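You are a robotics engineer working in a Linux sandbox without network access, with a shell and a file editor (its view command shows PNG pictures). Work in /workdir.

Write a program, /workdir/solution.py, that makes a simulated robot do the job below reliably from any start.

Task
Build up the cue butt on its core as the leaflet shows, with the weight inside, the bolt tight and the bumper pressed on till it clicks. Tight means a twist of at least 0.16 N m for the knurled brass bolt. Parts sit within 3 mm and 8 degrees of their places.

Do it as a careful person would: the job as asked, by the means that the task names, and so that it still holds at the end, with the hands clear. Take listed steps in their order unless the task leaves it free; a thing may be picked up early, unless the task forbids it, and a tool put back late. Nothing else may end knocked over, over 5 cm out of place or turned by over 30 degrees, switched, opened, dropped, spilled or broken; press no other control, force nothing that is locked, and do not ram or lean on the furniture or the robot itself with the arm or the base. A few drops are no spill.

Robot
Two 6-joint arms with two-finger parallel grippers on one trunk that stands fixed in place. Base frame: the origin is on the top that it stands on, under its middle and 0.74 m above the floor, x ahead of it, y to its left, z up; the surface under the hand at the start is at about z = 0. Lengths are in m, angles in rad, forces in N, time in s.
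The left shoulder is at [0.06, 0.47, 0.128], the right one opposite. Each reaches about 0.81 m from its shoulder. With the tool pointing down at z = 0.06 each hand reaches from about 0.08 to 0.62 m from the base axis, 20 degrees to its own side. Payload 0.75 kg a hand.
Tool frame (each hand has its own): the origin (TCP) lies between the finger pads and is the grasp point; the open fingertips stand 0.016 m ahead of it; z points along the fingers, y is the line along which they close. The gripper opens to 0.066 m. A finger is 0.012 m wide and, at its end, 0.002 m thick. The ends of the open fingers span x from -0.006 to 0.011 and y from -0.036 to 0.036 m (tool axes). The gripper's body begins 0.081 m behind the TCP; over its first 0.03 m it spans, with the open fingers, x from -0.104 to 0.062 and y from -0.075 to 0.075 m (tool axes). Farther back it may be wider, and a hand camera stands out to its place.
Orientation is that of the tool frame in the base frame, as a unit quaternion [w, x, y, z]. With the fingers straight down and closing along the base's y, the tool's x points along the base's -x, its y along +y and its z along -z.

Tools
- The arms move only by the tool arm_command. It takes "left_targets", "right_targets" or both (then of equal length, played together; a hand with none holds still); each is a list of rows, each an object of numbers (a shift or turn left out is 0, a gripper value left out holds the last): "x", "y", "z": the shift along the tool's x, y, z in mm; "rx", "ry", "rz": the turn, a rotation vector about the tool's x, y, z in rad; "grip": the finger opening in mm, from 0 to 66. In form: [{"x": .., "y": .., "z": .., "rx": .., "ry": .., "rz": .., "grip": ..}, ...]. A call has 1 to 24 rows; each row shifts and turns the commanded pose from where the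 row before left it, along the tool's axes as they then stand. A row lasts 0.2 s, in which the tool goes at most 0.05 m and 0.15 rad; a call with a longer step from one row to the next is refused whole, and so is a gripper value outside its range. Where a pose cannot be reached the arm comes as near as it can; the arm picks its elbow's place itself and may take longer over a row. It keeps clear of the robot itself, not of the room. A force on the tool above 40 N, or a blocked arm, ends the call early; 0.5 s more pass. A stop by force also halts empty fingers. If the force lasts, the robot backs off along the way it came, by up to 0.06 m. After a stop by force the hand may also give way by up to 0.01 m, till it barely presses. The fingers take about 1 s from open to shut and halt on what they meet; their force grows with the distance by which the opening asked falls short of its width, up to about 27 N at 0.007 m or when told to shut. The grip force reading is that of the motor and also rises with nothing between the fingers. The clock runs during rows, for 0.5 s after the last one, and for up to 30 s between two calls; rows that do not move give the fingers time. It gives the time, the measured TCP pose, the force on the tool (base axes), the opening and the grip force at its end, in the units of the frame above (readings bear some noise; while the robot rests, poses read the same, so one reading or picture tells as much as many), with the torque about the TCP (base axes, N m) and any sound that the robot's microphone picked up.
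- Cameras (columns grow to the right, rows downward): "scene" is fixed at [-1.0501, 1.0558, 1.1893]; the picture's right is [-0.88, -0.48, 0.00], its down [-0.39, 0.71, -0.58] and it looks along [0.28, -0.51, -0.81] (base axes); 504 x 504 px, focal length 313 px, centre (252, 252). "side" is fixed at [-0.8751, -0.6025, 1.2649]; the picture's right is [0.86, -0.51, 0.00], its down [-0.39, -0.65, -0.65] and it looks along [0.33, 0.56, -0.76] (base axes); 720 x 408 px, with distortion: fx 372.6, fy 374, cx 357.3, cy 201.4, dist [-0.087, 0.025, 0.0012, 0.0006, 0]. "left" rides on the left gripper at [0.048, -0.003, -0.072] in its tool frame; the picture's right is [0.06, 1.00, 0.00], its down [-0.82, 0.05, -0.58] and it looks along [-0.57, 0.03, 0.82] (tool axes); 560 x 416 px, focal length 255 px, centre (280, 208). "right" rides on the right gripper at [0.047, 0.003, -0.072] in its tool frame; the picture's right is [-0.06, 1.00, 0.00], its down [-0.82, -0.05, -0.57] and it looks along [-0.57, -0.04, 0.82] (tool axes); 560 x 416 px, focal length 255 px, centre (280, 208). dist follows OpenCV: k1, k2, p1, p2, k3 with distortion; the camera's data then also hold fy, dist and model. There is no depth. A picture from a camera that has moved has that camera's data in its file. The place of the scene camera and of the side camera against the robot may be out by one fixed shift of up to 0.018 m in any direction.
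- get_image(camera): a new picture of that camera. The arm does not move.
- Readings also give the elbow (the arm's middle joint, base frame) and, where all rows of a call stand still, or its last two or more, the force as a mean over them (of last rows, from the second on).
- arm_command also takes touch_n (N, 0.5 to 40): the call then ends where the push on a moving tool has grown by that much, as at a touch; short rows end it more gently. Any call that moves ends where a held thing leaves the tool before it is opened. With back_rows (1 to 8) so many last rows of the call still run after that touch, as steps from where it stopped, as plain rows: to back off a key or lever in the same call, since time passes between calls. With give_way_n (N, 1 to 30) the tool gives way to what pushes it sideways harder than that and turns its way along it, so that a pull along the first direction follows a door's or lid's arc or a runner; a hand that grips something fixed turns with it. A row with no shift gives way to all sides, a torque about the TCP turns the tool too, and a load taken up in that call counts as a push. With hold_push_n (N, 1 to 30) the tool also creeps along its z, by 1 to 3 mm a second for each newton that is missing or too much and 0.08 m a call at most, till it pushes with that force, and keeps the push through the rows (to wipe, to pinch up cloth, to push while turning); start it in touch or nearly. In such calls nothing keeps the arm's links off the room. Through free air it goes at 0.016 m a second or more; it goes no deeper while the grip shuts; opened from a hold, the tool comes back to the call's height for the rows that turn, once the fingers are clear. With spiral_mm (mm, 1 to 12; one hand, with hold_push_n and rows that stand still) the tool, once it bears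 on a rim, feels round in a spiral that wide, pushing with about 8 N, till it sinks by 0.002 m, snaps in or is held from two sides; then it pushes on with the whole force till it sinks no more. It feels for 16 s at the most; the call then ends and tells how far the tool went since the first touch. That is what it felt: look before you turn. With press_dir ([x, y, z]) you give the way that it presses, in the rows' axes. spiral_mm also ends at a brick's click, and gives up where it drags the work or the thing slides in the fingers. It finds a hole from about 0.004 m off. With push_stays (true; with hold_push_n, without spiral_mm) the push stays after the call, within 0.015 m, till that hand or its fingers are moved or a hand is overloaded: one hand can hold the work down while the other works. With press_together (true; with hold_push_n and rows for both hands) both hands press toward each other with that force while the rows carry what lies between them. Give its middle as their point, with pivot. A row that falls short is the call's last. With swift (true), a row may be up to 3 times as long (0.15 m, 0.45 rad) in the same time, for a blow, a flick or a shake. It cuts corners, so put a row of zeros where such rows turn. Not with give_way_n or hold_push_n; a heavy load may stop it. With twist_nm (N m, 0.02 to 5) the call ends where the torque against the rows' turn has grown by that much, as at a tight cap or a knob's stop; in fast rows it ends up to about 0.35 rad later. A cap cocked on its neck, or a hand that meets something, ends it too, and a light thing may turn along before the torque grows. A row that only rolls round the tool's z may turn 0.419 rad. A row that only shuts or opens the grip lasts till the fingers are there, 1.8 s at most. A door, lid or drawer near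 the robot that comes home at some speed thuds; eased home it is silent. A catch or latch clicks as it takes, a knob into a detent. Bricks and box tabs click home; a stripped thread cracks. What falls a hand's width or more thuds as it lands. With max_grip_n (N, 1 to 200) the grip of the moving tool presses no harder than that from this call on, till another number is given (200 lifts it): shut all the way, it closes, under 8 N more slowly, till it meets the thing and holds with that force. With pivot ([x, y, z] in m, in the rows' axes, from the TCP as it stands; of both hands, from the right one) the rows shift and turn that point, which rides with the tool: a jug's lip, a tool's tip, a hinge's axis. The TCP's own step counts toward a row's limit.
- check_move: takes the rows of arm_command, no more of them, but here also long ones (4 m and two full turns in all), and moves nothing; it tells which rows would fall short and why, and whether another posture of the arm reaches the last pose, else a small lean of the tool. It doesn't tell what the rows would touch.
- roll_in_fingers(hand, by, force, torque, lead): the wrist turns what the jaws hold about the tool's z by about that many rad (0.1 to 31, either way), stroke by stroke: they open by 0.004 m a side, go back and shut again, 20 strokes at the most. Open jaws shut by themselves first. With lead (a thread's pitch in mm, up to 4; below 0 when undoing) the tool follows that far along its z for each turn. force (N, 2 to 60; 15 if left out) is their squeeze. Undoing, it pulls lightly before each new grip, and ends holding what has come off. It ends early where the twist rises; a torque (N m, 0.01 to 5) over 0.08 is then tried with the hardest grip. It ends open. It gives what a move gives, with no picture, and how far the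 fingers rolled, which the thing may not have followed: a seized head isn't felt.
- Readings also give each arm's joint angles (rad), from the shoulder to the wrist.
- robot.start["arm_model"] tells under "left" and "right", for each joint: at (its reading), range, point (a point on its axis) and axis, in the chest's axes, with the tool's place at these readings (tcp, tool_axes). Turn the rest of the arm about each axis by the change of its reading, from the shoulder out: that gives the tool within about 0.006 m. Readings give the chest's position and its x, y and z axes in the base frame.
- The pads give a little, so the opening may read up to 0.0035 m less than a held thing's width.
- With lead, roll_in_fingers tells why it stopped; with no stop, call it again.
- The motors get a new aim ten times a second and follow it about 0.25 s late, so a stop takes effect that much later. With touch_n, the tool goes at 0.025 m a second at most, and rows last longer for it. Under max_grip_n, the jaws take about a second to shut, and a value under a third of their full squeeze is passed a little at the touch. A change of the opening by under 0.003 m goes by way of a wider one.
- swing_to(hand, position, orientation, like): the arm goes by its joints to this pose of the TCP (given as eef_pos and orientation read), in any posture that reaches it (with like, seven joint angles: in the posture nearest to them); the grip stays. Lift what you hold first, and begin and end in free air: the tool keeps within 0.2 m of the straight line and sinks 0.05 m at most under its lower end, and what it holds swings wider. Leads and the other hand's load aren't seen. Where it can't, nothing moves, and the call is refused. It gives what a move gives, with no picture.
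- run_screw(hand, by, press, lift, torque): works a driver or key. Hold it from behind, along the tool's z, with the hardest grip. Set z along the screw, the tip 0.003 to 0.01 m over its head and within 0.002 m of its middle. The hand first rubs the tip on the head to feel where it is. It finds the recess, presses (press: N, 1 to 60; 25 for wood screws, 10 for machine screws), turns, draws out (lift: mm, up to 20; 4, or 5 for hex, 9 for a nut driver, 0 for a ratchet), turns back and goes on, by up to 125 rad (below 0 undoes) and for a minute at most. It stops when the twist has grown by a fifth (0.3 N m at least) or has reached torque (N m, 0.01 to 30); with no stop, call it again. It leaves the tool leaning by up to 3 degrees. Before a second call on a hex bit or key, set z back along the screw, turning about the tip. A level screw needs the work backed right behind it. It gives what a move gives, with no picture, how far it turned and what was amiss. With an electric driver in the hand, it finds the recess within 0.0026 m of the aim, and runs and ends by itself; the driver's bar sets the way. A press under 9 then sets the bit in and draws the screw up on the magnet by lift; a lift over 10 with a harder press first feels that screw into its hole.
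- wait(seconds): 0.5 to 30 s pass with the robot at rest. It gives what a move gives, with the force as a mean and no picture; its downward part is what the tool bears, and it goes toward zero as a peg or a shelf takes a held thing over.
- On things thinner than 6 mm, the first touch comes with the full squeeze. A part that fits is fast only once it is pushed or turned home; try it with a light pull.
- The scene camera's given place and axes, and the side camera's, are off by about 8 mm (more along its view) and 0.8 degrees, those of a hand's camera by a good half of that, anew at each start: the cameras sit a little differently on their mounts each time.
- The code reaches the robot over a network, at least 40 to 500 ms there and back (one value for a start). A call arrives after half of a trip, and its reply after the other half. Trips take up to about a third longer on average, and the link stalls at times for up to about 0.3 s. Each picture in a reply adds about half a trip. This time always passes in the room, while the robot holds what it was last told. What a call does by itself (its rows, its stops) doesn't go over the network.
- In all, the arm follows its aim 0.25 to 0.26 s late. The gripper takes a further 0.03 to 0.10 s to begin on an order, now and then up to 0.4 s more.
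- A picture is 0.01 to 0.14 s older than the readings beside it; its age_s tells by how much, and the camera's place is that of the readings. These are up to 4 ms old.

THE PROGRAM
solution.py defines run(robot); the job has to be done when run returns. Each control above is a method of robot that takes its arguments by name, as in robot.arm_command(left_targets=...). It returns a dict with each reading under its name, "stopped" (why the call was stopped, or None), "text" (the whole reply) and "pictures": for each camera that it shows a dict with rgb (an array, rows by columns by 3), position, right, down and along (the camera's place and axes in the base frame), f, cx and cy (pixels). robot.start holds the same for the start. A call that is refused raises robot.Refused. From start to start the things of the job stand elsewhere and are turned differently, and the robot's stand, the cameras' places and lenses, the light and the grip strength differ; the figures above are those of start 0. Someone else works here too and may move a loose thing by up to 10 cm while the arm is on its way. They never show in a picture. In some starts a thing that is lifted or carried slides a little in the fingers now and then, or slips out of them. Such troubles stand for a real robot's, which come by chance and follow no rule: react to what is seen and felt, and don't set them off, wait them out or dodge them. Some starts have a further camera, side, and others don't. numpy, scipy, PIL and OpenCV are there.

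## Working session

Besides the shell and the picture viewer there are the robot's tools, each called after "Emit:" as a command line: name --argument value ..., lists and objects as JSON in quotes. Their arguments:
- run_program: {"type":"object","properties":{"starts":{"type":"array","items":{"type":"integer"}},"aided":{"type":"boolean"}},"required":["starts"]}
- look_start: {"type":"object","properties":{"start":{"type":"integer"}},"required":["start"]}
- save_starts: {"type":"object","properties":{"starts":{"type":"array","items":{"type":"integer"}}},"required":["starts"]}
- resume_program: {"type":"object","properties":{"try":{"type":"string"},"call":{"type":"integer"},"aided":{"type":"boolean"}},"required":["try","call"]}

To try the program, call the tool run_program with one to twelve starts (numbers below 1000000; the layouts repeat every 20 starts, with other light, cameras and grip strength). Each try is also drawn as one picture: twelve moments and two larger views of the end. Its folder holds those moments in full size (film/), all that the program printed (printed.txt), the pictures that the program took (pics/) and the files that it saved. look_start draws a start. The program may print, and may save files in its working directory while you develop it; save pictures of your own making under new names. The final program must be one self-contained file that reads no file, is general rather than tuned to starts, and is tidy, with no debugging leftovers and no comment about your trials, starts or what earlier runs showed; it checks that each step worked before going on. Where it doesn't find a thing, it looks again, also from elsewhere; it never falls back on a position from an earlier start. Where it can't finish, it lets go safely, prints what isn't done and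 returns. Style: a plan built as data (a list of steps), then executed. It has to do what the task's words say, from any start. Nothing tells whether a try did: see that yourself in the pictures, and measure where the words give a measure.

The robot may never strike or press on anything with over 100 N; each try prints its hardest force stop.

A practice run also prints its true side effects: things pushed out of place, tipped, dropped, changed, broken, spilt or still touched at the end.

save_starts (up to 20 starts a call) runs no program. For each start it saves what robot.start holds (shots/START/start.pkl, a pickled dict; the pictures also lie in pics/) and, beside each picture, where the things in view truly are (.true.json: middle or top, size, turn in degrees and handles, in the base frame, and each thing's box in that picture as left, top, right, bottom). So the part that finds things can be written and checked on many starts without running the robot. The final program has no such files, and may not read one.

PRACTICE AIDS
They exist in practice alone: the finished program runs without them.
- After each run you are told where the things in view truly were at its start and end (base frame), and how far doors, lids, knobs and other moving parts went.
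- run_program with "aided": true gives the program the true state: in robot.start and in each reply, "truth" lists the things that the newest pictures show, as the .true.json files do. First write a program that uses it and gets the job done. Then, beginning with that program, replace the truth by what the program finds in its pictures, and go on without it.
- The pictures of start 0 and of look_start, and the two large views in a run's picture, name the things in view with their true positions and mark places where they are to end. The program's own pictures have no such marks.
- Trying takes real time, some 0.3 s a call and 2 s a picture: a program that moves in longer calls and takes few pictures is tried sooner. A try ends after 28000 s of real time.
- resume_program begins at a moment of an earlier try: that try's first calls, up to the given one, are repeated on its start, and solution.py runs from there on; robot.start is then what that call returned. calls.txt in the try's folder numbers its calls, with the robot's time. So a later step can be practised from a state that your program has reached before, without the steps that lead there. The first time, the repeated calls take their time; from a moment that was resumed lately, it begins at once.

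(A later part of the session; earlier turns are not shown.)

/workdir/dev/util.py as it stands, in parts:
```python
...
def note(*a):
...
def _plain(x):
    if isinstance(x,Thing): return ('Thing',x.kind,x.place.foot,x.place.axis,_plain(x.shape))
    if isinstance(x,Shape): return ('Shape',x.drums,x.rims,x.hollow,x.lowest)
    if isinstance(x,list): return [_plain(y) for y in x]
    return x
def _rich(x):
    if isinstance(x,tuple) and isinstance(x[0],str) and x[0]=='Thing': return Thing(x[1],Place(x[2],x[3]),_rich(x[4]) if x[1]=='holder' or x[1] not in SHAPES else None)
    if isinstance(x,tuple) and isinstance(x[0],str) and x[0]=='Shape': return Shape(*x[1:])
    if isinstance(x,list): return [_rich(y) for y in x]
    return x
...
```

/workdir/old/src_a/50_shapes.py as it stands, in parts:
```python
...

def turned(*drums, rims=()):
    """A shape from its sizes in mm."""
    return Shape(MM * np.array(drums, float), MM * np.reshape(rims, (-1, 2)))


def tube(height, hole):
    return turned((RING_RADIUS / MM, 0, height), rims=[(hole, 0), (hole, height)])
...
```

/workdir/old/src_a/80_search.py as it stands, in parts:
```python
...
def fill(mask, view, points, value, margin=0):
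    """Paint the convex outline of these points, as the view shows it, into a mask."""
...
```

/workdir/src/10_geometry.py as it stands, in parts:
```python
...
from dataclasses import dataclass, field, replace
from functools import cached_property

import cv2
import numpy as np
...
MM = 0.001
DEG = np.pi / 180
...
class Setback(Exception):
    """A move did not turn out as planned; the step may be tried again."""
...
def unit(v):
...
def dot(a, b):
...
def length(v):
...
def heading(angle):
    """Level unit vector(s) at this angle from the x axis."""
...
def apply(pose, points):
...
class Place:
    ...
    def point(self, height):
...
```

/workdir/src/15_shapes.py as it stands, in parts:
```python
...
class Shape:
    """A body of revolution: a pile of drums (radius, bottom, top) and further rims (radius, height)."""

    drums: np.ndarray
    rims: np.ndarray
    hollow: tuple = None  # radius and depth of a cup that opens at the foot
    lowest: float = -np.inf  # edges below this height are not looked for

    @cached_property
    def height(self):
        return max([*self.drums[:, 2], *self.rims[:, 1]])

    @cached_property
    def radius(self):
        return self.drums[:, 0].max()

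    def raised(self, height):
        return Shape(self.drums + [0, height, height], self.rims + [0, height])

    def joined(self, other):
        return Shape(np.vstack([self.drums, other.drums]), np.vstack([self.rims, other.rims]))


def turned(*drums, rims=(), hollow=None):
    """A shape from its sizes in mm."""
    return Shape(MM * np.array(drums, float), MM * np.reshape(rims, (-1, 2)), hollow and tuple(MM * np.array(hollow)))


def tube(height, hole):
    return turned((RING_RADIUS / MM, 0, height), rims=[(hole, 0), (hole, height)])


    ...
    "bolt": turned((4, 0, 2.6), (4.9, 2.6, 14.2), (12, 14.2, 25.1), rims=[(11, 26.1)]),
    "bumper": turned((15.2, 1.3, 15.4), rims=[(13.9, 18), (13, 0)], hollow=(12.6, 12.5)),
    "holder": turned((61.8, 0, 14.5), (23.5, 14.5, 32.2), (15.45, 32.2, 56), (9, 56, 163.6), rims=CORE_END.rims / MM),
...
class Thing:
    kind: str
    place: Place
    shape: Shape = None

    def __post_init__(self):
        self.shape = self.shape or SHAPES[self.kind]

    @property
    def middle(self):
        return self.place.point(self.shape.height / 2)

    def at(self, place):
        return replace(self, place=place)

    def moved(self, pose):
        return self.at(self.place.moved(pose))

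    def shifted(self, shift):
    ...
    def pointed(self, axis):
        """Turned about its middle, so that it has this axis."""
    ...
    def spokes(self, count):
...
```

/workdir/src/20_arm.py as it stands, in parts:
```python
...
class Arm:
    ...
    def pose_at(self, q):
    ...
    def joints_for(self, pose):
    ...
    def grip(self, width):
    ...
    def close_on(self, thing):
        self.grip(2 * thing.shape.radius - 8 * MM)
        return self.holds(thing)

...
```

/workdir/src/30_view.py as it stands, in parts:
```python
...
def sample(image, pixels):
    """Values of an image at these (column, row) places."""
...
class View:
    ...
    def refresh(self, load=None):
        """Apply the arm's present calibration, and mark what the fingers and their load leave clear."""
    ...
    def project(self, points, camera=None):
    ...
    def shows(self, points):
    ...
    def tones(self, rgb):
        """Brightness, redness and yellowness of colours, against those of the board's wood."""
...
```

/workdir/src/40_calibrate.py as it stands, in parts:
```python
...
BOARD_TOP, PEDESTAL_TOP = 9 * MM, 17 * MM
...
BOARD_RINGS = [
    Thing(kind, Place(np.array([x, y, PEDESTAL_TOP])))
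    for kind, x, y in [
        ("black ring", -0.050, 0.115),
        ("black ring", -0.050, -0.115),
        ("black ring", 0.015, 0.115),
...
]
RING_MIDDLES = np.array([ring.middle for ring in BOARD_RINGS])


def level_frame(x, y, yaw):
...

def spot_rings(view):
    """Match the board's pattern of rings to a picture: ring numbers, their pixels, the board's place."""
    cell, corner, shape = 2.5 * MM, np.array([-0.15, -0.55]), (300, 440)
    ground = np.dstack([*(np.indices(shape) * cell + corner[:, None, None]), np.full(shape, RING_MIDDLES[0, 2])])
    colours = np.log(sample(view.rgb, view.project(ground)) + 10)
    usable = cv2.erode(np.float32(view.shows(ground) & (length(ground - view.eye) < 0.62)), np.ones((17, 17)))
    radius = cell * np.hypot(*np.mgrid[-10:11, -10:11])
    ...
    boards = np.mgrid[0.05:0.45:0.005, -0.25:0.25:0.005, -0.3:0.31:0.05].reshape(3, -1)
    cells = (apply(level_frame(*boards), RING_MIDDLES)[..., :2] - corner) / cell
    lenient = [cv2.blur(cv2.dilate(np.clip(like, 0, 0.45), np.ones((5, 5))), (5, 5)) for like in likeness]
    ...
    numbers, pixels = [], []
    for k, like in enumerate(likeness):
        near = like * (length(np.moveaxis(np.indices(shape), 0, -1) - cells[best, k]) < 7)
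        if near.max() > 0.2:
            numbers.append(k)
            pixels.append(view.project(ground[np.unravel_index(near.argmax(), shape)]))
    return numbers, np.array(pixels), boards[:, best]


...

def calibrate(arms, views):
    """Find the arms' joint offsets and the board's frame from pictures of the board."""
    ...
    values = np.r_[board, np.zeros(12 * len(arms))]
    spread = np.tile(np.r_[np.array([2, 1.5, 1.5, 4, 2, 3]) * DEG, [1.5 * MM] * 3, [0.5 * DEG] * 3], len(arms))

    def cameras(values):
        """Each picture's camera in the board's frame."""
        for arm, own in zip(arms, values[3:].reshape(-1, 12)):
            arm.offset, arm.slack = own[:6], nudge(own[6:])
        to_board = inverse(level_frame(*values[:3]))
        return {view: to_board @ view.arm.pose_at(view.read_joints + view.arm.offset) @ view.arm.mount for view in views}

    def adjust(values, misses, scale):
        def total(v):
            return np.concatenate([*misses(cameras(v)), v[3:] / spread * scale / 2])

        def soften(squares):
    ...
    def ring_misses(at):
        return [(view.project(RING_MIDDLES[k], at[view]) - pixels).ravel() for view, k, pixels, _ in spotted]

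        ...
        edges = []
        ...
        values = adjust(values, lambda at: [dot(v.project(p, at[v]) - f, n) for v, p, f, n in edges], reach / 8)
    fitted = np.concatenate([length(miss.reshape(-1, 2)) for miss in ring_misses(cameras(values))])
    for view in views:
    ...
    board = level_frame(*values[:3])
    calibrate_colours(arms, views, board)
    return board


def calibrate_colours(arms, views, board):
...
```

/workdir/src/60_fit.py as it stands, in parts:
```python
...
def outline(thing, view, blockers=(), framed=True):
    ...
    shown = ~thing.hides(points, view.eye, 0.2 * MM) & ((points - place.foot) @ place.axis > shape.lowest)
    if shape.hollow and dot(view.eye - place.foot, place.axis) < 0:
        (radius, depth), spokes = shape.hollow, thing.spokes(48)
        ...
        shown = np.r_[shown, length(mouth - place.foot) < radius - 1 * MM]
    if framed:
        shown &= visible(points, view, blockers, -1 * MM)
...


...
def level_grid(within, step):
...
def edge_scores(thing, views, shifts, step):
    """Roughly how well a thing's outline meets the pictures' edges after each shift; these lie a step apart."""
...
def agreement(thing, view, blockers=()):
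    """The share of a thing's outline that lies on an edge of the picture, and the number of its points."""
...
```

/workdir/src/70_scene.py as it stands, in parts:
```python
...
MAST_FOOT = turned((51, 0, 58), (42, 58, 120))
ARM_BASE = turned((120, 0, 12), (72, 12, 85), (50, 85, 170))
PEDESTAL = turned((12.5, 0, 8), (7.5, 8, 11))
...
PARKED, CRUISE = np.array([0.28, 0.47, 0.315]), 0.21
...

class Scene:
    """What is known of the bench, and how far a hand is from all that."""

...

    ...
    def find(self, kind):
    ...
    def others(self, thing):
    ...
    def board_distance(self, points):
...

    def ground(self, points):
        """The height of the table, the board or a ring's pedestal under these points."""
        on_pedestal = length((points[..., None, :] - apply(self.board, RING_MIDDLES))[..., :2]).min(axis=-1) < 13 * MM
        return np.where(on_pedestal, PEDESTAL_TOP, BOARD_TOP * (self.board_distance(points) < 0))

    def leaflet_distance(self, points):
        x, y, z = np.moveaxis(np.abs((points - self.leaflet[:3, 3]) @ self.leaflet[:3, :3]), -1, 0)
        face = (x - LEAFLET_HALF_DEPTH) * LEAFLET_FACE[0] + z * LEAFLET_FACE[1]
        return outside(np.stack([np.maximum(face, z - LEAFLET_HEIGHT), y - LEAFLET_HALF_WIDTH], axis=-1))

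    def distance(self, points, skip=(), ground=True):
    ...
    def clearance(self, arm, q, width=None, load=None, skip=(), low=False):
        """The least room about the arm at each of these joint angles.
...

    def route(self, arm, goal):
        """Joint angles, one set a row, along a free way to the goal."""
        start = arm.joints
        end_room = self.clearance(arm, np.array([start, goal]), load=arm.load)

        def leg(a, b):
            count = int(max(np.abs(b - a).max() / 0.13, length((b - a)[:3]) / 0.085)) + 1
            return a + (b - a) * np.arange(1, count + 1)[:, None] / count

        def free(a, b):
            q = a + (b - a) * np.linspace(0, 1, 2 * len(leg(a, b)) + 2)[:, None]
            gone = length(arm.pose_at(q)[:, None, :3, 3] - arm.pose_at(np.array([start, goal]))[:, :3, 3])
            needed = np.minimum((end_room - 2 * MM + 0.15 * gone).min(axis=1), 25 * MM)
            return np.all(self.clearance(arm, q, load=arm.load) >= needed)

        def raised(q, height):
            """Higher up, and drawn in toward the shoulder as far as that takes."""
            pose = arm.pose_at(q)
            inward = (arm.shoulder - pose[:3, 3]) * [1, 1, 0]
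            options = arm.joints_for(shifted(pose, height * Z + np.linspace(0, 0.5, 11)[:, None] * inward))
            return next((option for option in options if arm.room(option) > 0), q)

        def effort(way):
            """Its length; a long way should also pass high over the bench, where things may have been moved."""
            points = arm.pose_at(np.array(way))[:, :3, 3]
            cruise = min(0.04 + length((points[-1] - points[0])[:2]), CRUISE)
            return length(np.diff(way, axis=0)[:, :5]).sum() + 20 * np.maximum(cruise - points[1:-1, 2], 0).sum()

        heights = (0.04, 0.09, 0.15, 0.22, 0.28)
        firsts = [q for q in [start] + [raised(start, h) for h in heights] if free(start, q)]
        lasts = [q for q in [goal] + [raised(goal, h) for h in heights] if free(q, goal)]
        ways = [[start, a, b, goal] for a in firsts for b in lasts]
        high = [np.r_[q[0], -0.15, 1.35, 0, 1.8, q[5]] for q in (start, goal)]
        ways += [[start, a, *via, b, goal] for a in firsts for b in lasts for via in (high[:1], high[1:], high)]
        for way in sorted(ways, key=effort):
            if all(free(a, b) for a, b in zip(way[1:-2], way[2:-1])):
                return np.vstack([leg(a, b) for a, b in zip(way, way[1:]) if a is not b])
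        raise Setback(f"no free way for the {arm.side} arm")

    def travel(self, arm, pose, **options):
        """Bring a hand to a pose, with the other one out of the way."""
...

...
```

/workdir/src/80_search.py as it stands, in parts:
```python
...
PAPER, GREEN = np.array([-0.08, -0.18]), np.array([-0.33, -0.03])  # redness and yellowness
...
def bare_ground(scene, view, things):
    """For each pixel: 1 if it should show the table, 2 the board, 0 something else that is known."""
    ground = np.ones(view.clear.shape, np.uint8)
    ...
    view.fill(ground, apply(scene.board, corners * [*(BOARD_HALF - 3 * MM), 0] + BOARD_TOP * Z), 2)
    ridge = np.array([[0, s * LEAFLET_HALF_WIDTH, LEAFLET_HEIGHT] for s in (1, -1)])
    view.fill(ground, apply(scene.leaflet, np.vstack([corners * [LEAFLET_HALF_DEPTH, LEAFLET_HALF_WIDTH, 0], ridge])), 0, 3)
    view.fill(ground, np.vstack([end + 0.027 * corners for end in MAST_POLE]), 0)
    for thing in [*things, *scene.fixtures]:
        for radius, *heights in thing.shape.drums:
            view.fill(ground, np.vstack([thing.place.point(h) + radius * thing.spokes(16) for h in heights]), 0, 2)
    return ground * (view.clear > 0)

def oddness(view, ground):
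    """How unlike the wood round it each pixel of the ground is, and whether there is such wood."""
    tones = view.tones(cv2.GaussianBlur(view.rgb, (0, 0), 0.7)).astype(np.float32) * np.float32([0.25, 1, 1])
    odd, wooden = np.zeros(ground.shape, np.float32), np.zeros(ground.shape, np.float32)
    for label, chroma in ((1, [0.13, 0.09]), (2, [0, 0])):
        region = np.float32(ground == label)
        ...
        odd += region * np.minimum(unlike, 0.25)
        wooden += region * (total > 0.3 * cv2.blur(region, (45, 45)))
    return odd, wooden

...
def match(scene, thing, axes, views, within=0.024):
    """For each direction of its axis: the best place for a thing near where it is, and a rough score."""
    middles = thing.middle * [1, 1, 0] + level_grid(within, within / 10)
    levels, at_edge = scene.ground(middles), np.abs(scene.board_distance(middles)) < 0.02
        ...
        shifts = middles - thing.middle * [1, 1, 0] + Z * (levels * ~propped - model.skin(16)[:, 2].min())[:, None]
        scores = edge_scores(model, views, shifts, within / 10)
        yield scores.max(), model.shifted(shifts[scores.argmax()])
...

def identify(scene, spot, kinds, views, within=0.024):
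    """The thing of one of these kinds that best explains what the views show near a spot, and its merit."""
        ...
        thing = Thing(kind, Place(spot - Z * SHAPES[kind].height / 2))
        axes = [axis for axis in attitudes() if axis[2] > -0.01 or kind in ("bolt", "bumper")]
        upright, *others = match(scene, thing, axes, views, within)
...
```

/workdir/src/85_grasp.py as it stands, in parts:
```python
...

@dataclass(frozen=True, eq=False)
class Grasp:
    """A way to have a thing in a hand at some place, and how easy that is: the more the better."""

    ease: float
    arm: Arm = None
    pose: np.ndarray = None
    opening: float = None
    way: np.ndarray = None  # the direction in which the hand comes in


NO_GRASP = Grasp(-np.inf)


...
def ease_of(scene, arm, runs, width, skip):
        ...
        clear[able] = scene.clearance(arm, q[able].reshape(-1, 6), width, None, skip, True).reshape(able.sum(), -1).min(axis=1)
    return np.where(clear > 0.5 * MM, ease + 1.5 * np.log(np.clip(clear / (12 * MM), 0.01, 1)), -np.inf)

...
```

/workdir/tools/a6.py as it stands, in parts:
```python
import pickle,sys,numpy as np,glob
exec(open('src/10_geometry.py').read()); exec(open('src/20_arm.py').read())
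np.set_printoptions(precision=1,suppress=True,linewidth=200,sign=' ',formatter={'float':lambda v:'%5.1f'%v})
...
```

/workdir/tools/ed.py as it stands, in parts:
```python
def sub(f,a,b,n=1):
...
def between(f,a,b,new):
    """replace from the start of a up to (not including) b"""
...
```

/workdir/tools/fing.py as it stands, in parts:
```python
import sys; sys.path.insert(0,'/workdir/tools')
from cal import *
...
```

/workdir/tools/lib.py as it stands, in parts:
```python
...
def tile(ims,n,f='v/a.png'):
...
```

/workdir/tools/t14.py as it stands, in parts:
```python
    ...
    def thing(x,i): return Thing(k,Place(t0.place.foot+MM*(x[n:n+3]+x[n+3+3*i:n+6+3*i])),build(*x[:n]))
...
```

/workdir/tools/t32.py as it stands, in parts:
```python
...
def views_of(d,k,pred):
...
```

```bash
cd /workdir; cat > tools/t34.py <<'EOF'
from t32 import *
ims=[]
for d in('019_start4','019_start12','019_start10'):
    job,V=views_of(d,1,lambda e:e['n']<52); B=job.scene.board
    G=np.stack(np.mgrid[-.11:.11:.0006,-.29:.29:.0006,.009:.0091],-1)[:,:,0]; P=apply(B,G.reshape(-1,3)).reshape(G.shape)
    A=np.array([np.where(v.shows(P)[...,None]&(length(P-v.eye)<.45)[...,None],sample(v.rgb,v.project(P)),np.nan) for v in V])
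    im=np.nan_to_num(np.nanmedian(A,axis=0))
    for x in(-.09,-.07,-.05): im[int((x+.11)/.0006),::6]=(0,255,0)
    for y in(.15,.2,.25): im[::6,int((y+.29)/.0006)]=(0,255,0)
    ims.append(im)
tile(ims,1)
EOF
python tools/t34.py 2>&1 | grep -v -i warn
```

```text
(no output)
```

View /workdir/v/a.png

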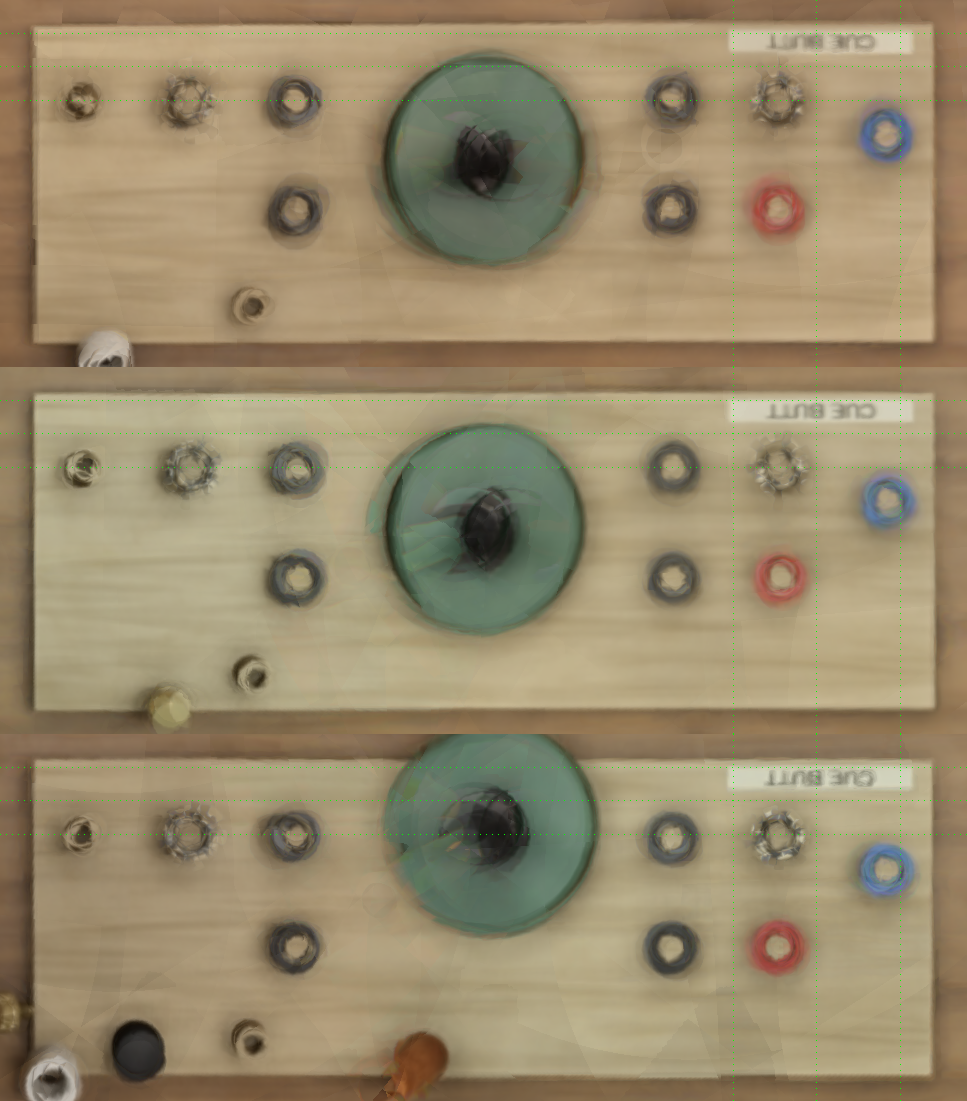

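```bash
cd /workdir; python - <<'EOF'
import sys; sys.path.insert(0,'/workdir/tools')
from ed import *
# ---- shapes
sub('src/15_shapes.py',"""    hollow: tuple = None  # radius and depth of a cup that opens at the foot
""","")
between('src/15_shapes.py','def turned(','def tube(','''def turned(*drums, rims=()):
    """A shape from its sizes in mm."""
    return Shape(MM * np.array(drums, float), MM * np.reshape(rims, (-1, 2)))


''')
sub('src/15_shapes.py',", hollow=(12.6, 12.5))",")")
between('src/60_fit.py','    if shape.hollow and','    if framed:','')
# ---- arm
sub('src/20_arm.py',"self.grip(2 * thing.shape.radius - 8 * MM)","self.grip(2 * thing.shape.radius - 10 * MM)")
# ---- calibration
f='src/40_calibrate.py'
sub(f,'''RING_MIDDLES = np.array([ring.middle for ring in BOARD_RINGS])
''','''RING_MIDDLES = np.array([ring.middle for ring in BOARD_RINGS])
BOARD_LABEL = np.array([[x, y, BOARD_TOP] for x in (-0.094, -0.075) for y in (0.145, 0.26)])
''')
sub(f,'''def spot_rings(view):
    """Match the board's pattern of rings to a picture: ring numbers, their pixels, the board's place."""
''','''@dataclass(frozen=True, eq=False)
class Spotting:
    """Which of the board's rings a view shows, at which pixels, and the board's rough x, y and yaw."""

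    view: View
    numbers: list
    pixels: np.ndarray
    board: np.ndarray


def spot_rings(view, near=None):
    """Match the board's pattern of rings to a picture, anywhere or near a known place."""
''')
sub(f,'''    cells = (apply(level_frame(*boards)''','''    if near is not None:
        boards = boards[:, length((boards.T - near) * [1, 1, 0.5]) < 0.07]
    cells = (apply(level_frame(*boards)''')
sub(f,'''        near = like * (length(np.moveaxis(np.indices(shape), 0, -1) - cells[best, k]) < 7)
        if near.max() > 0.2:
            numbers.append(k)
            pixels.append(view.project(ground[np.unravel_index(near.argmax(), shape)]))
    return numbers, np.array(pixels), boards[:, best]
''','''        like = like * (length(np.moveaxis(np.indices(shape), 0, -1) - cells[best, k]) < 7)
        if like.max() > 0.2:
            numbers.append(k)
            pixels.append(view.project(ground[np.unravel_index(like.argmax(), shape)]))
    return Spotting(view, numbers, np.array(pixels), boards[:, best])
''')
between(f,'def calibrate(arms','    spread = np.tile','''def calibrate(arms, views, spotted):
    """Find the arms' joint offsets and the board's frame from pictures of the board."""
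    if any(sum(spotting.view.arm is arm for spotting in spotted) < 2 for arm in arms):
        raise Setback("the board was not seen well enough")
    values = np.r_[np.median([spotting.board for spotting in spotted], axis=0), np.zeros(12 * len(arms))]
''')
sub(f,"return [(view.project(RING_MIDDLES[k], at[view]) - pixels).ravel() for view, k, pixels, _ in spotted]","return [(s.view.project(RING_MIDDLES[s.numbers], at[s.view]) - s.pixels).ravel() for s in spotted]")
between(f,'    fitted = np.concatenate','    calibrate_colours(arms, views, board)','''    cameras(values)
    board = level_frame(*values[:3])
    for view in views:
        view.refresh()
    for arm in arms:
        own = [spotting for spotting in spotted if spotting.view.arm is arm]
        shares = [agreement(BOARD_RINGS[k].moved(board), s.view)[0] for s in own for k in s.numbers]
        note("calibrated", arm.side, len(own), np.median(shares), arm.offset / DEG, arm.slack[:3, 3] / MM)  #dbg
        if np.median(shares) < 0.35:
            raise Setback(f"the {arm.side} hand's pictures of the board do not agree")
''')
# ---- scene
f='src/70_scene.py'
sub(f,"(50, 85, 170))","(62, 85, 230))")
between(f,'    def ground(self','    def leaflet_distance','''    def ground(self, points):
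        """The height of the table, the board, a ring's pedestal or the holder's foot under these points."""
        on_pedestal = length((points[..., None, :] - apply(self.board, RING_MIDDLES))[..., :2]).min(axis=-1) < 13 * MM
        height = np.where(on_pedestal, PEDESTAL_TOP, BOARD_TOP * (self.board_distance(points) < 0))
        for holder in self.find("holder"):
            radius, _, top = holder.shape.drums[0]
            height = np.where(length((points - holder.place.foot)[..., :2]) < radius, holder.place.foot[2] + top, height)
        return height

''')
between(f,'    def route(self','    def travel(','''    def route(self, arm, goal):
        """Joint angles, one set a row, along a free way to the goal."""
        ends = np.array([arm.joints, goal])
        end_room, end_points = self.clearance(arm, ends, load=arm.load), arm.pose_at(ends)[:, :3, 3]

        def risk(a, b):
            """A cost for passing close to things on a leg; infinite where the arm may touch them."""
            q = np.linspace(a, b, 2 * len(joint_rows(a, b)) + 2)
            gone = length(arm.pose_at(q)[:, None, :3, 3] - end_points)
            least = np.minimum((end_room - 2.5 * MM + 0.05 * gone).min(axis=1), 7 * MM)
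            wanted = np.minimum((end_room - 2 * MM + 0.15 * gone).min(axis=1), 25 * MM)
            room = self.clearance(arm, q, load=arm.load)
            return 200 * np.maximum(wanted - room, 0).max() if np.all(room >= least) else np.inf

        def exits(q):
            """Places higher up, straight or else to a side, each with the risk of getting there."""
            yield q, 0
            for height in (0.04, 0.09, 0.15, 0.22, 0.28):
                options = []
                for aside in [0 * X, *(0.045 * heading(np.arange(6) * np.pi / 3))]:
                    higher = arm.shifted_joints(q, height * Z + aside)
                    options.append((higher, risk(q, higher) + 5 * length(aside)))
                    if options[0][1] < 0.2:
                        break
                yield min(options, key=lambda option: option[1])

        def effort(way):
            """Its length; a long way should also pass high over the bench, where things may have been moved."""
            cruise = min(0.04 + length((end_points[1] - end_points[0])[:2]), CRUISE)
            too_low = np.maximum(cruise - arm.pose_at(np.array(way[1:-1]))[:, 2, 3], 0)
            return length(np.diff(way, axis=0)[:, :5]).sum() + 20 * too_low.sum()

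        high = [np.r_[q[0], -0.15, 1.35, 0, 1.8, q[5]] for q in ends]
        ways = []
        for (first, out), (last, back) in product(exits(ends[0]), exits(goal)):
            for via in ([], high[:1], high[1:], high):
                way = [ends[0], first, *via, last, goal]
                ways.append((out + back + effort(way), way))
        best, best_way = np.inf, None
        for cost, way in sorted(ways, key=lambda entry: entry[0]):
            for a, b in pairwise(way[1:-1]):
                cost += risk(a, b) if cost < best else 0
            if cost < best:
                best, best_way = cost, way
        if best_way is None:
            raise Setback(f"no free way for the {arm.side} arm")
        return np.vstack([joint_rows(a, b) for a, b in pairwise(best_way) if np.any(a != b)] or [goal])

''')
sub(f,'''class Scene:
''','''def joint_rows(a, b):
    """Joint angles, one set a row, for going evenly from one posture to another."""
    count = int(max(np.abs(b - a).max() / 0.13, length((b - a)[:3]) / 0.085)) + 1
    return np.linspace(a, b, count + 1)[1:]


class Scene:
''')
sub('src/20_arm.py','''    @property
    def joints(self):''','''    def shifted_joints(self, q, shift):
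        """Joint angles with the hand shifted, and drawn in toward the shoulder as far as that takes."""
        pose = self.pose_at(q)
        inward = (self.shoulder - pose[:3, 3]) * [1, 1, 0]
        options = self.joints_for(shifted(pose, shift + np.linspace(0, 0.5, 11)[:, None] * inward))
        return next((option for option in options if self.room(option) > 0 and np.abs(option - q).max() < 2), q)

    @property
    def joints(self):''')
sub('src/10_geometry.py','from functools import cached_property\n','from functools import cached_property\nfrom itertools import pairwise, product\n')
# ---- search
f='src/80_search.py'
sub(f,'''    """For each pixel: 1 if it should show the table, 2 the board, 0 something else that is known."""''','''    """For each pixel: 1 if it should show the table, 2 the board, 3 the holder's foot, 0 something else that is known."""''')
sub(f,'''    ridge = np.array(''','''    view.fill(ground, apply(scene.board, BOARD_LABEL), 0, 1)
    ridge = np.array(''')
between(f,'    for thing in [*things, *scene.fixtures]:','    return ground *','''    for thing in sorted([*things, *scene.fixtures], key=lambda thing: thing.kind != "holder"):
        for k, (radius, *heights) in enumerate(thing.shape.drums):
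            view.fill(ground, np.vstack([thing.place.point(h) + radius * thing.spokes(24) for h in heights]), 0, 2)
            if thing.kind == "holder" and k == 0:
                view.fill(ground, thing.place.point(heights[1]) + (radius - 5 * MM) * thing.spokes(24), 3)
''')
sub(f,'''    """How unlike the wood round it each pixel of the ground is, and whether there is such wood."""''','''    """How unlike the ground round it each pixel of the ground is, and whether there is such plain ground."""''')
sub(f,"odd, wooden = np.zeros","odd, plain = np.zeros")
sub(f,"((1, [0.13, 0.09]), (2, [0, 0]))","((1, [0.13, 0.09]), (2, [0, 0]), (3, GREEN))")
sub(f,"        wooden += region","        plain += region")
sub(f,"    return odd, wooden","    return odd, plain")
between(f,'    middles = thing.middle * [1, 1, 0]','        scores = edge_scores(model','''    grid = level_grid(within, within / 10)
    for axis in axes:
        model = thing.pointed(axis)
        skin = model.skin(16)
        lowest = skin[skin[:, 2] < skin[:, 2].min() + 0.5 * MM].mean(axis=0)
        shifts = grid + Z * (scene.ground(lowest + grid) - lowest[2])[:, None]
''')
sub(f,'''def identify(scene''','''def right_way_round(cup, views):
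    """A cup, turned end over end if its end faces tell so: its bottom is evenly shaded, its mouth is not."""
    votes = 0
    for view in views:
        facing = dot(unit(view.eye - cup.middle), cup.place.axis)
        face = cup.place.point(cup.shape.height * (facing > 0)) + MM * np.array([3, 7, 11])[:, None, None] * cup.spokes(24)
        if view.shows(face).all():
            shading = np.ptp(np.percentile(view.tones(sample(view.rgb, view.project(face)))[..., 0], [4, 96]))
            note("cup", facing, shading)  #dbg
            votes += facing * np.clip(0.35 - shading, -0.15, 0.15)
    return cup if votes >= 0 else cup.pointed(-cup.place.axis)


def identify(scene''')
sub(f,'''or kind in ("bolt", "bumper")]''','''or kind == "bolt"]''')
sub('src/85_grasp.py',"np.where(clear > 0.5 * MM,","np.where(clear > 0.3 * MM,")
EOF
cat > tools/t35.py <<'EOF'
from t32 import *
for d in('019_start4','019_start12','019_start10'):
    job,V=views_of(d,1,lambda e:e['tag']==('examine','bumper')); b=job.scene.find('bumper')[0]; job.scene.things=job.scene.others(b)
    V=[v for v in V if length(v.eye-b.middle)<.22]
    for k in range(0,len(V),2):
        t,w=identify(job.scene,b.middle,['bumper'],V[k:k+2],.012); u=right_way_round(t,V[k:k+2]); print(d,w,t.place.tilt/DEG,u.place.tilt/DEG)
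EOF
sed -i "s/return ('Shape',x.drums,x.rims,x.hollow,x.lowest)/return ('Shape',x.drums,x.rims,x.lowest)/; s/x\[0\]=='Shape': return Shape(\*x\[1:\])/x[0]=='Shape': return Shape(x[1],x[2],x[-1])/" dev/util.py
python tools/t35.py
```

```text
140 cup 0.92 1.73
140 cup 0.75 1.24
019_start4 0.4382364735981217 14.88769917813414 165.11230082186586
140 cup 0.88 1.09
140 cup 0.86 1.88
019_start4 0.6444698903466625 11.136358661349986 168.86364133865
166 cup 0.93 0.44
166 cup 0.93 0.30
019_start12 0.7259981487130203 0.15089816720099103 179.84910183279902
166 cup 0.93 0.50
166 cup 0.93 0.29
019_start12 0.7204764479039721 0.0570534699052291 179.9429465300948
76 cup 0.93 0.35
76 cup 0.92 0.39
019_start10 0.6051103600868866 0.10425800018239227 179.8957419998176
```

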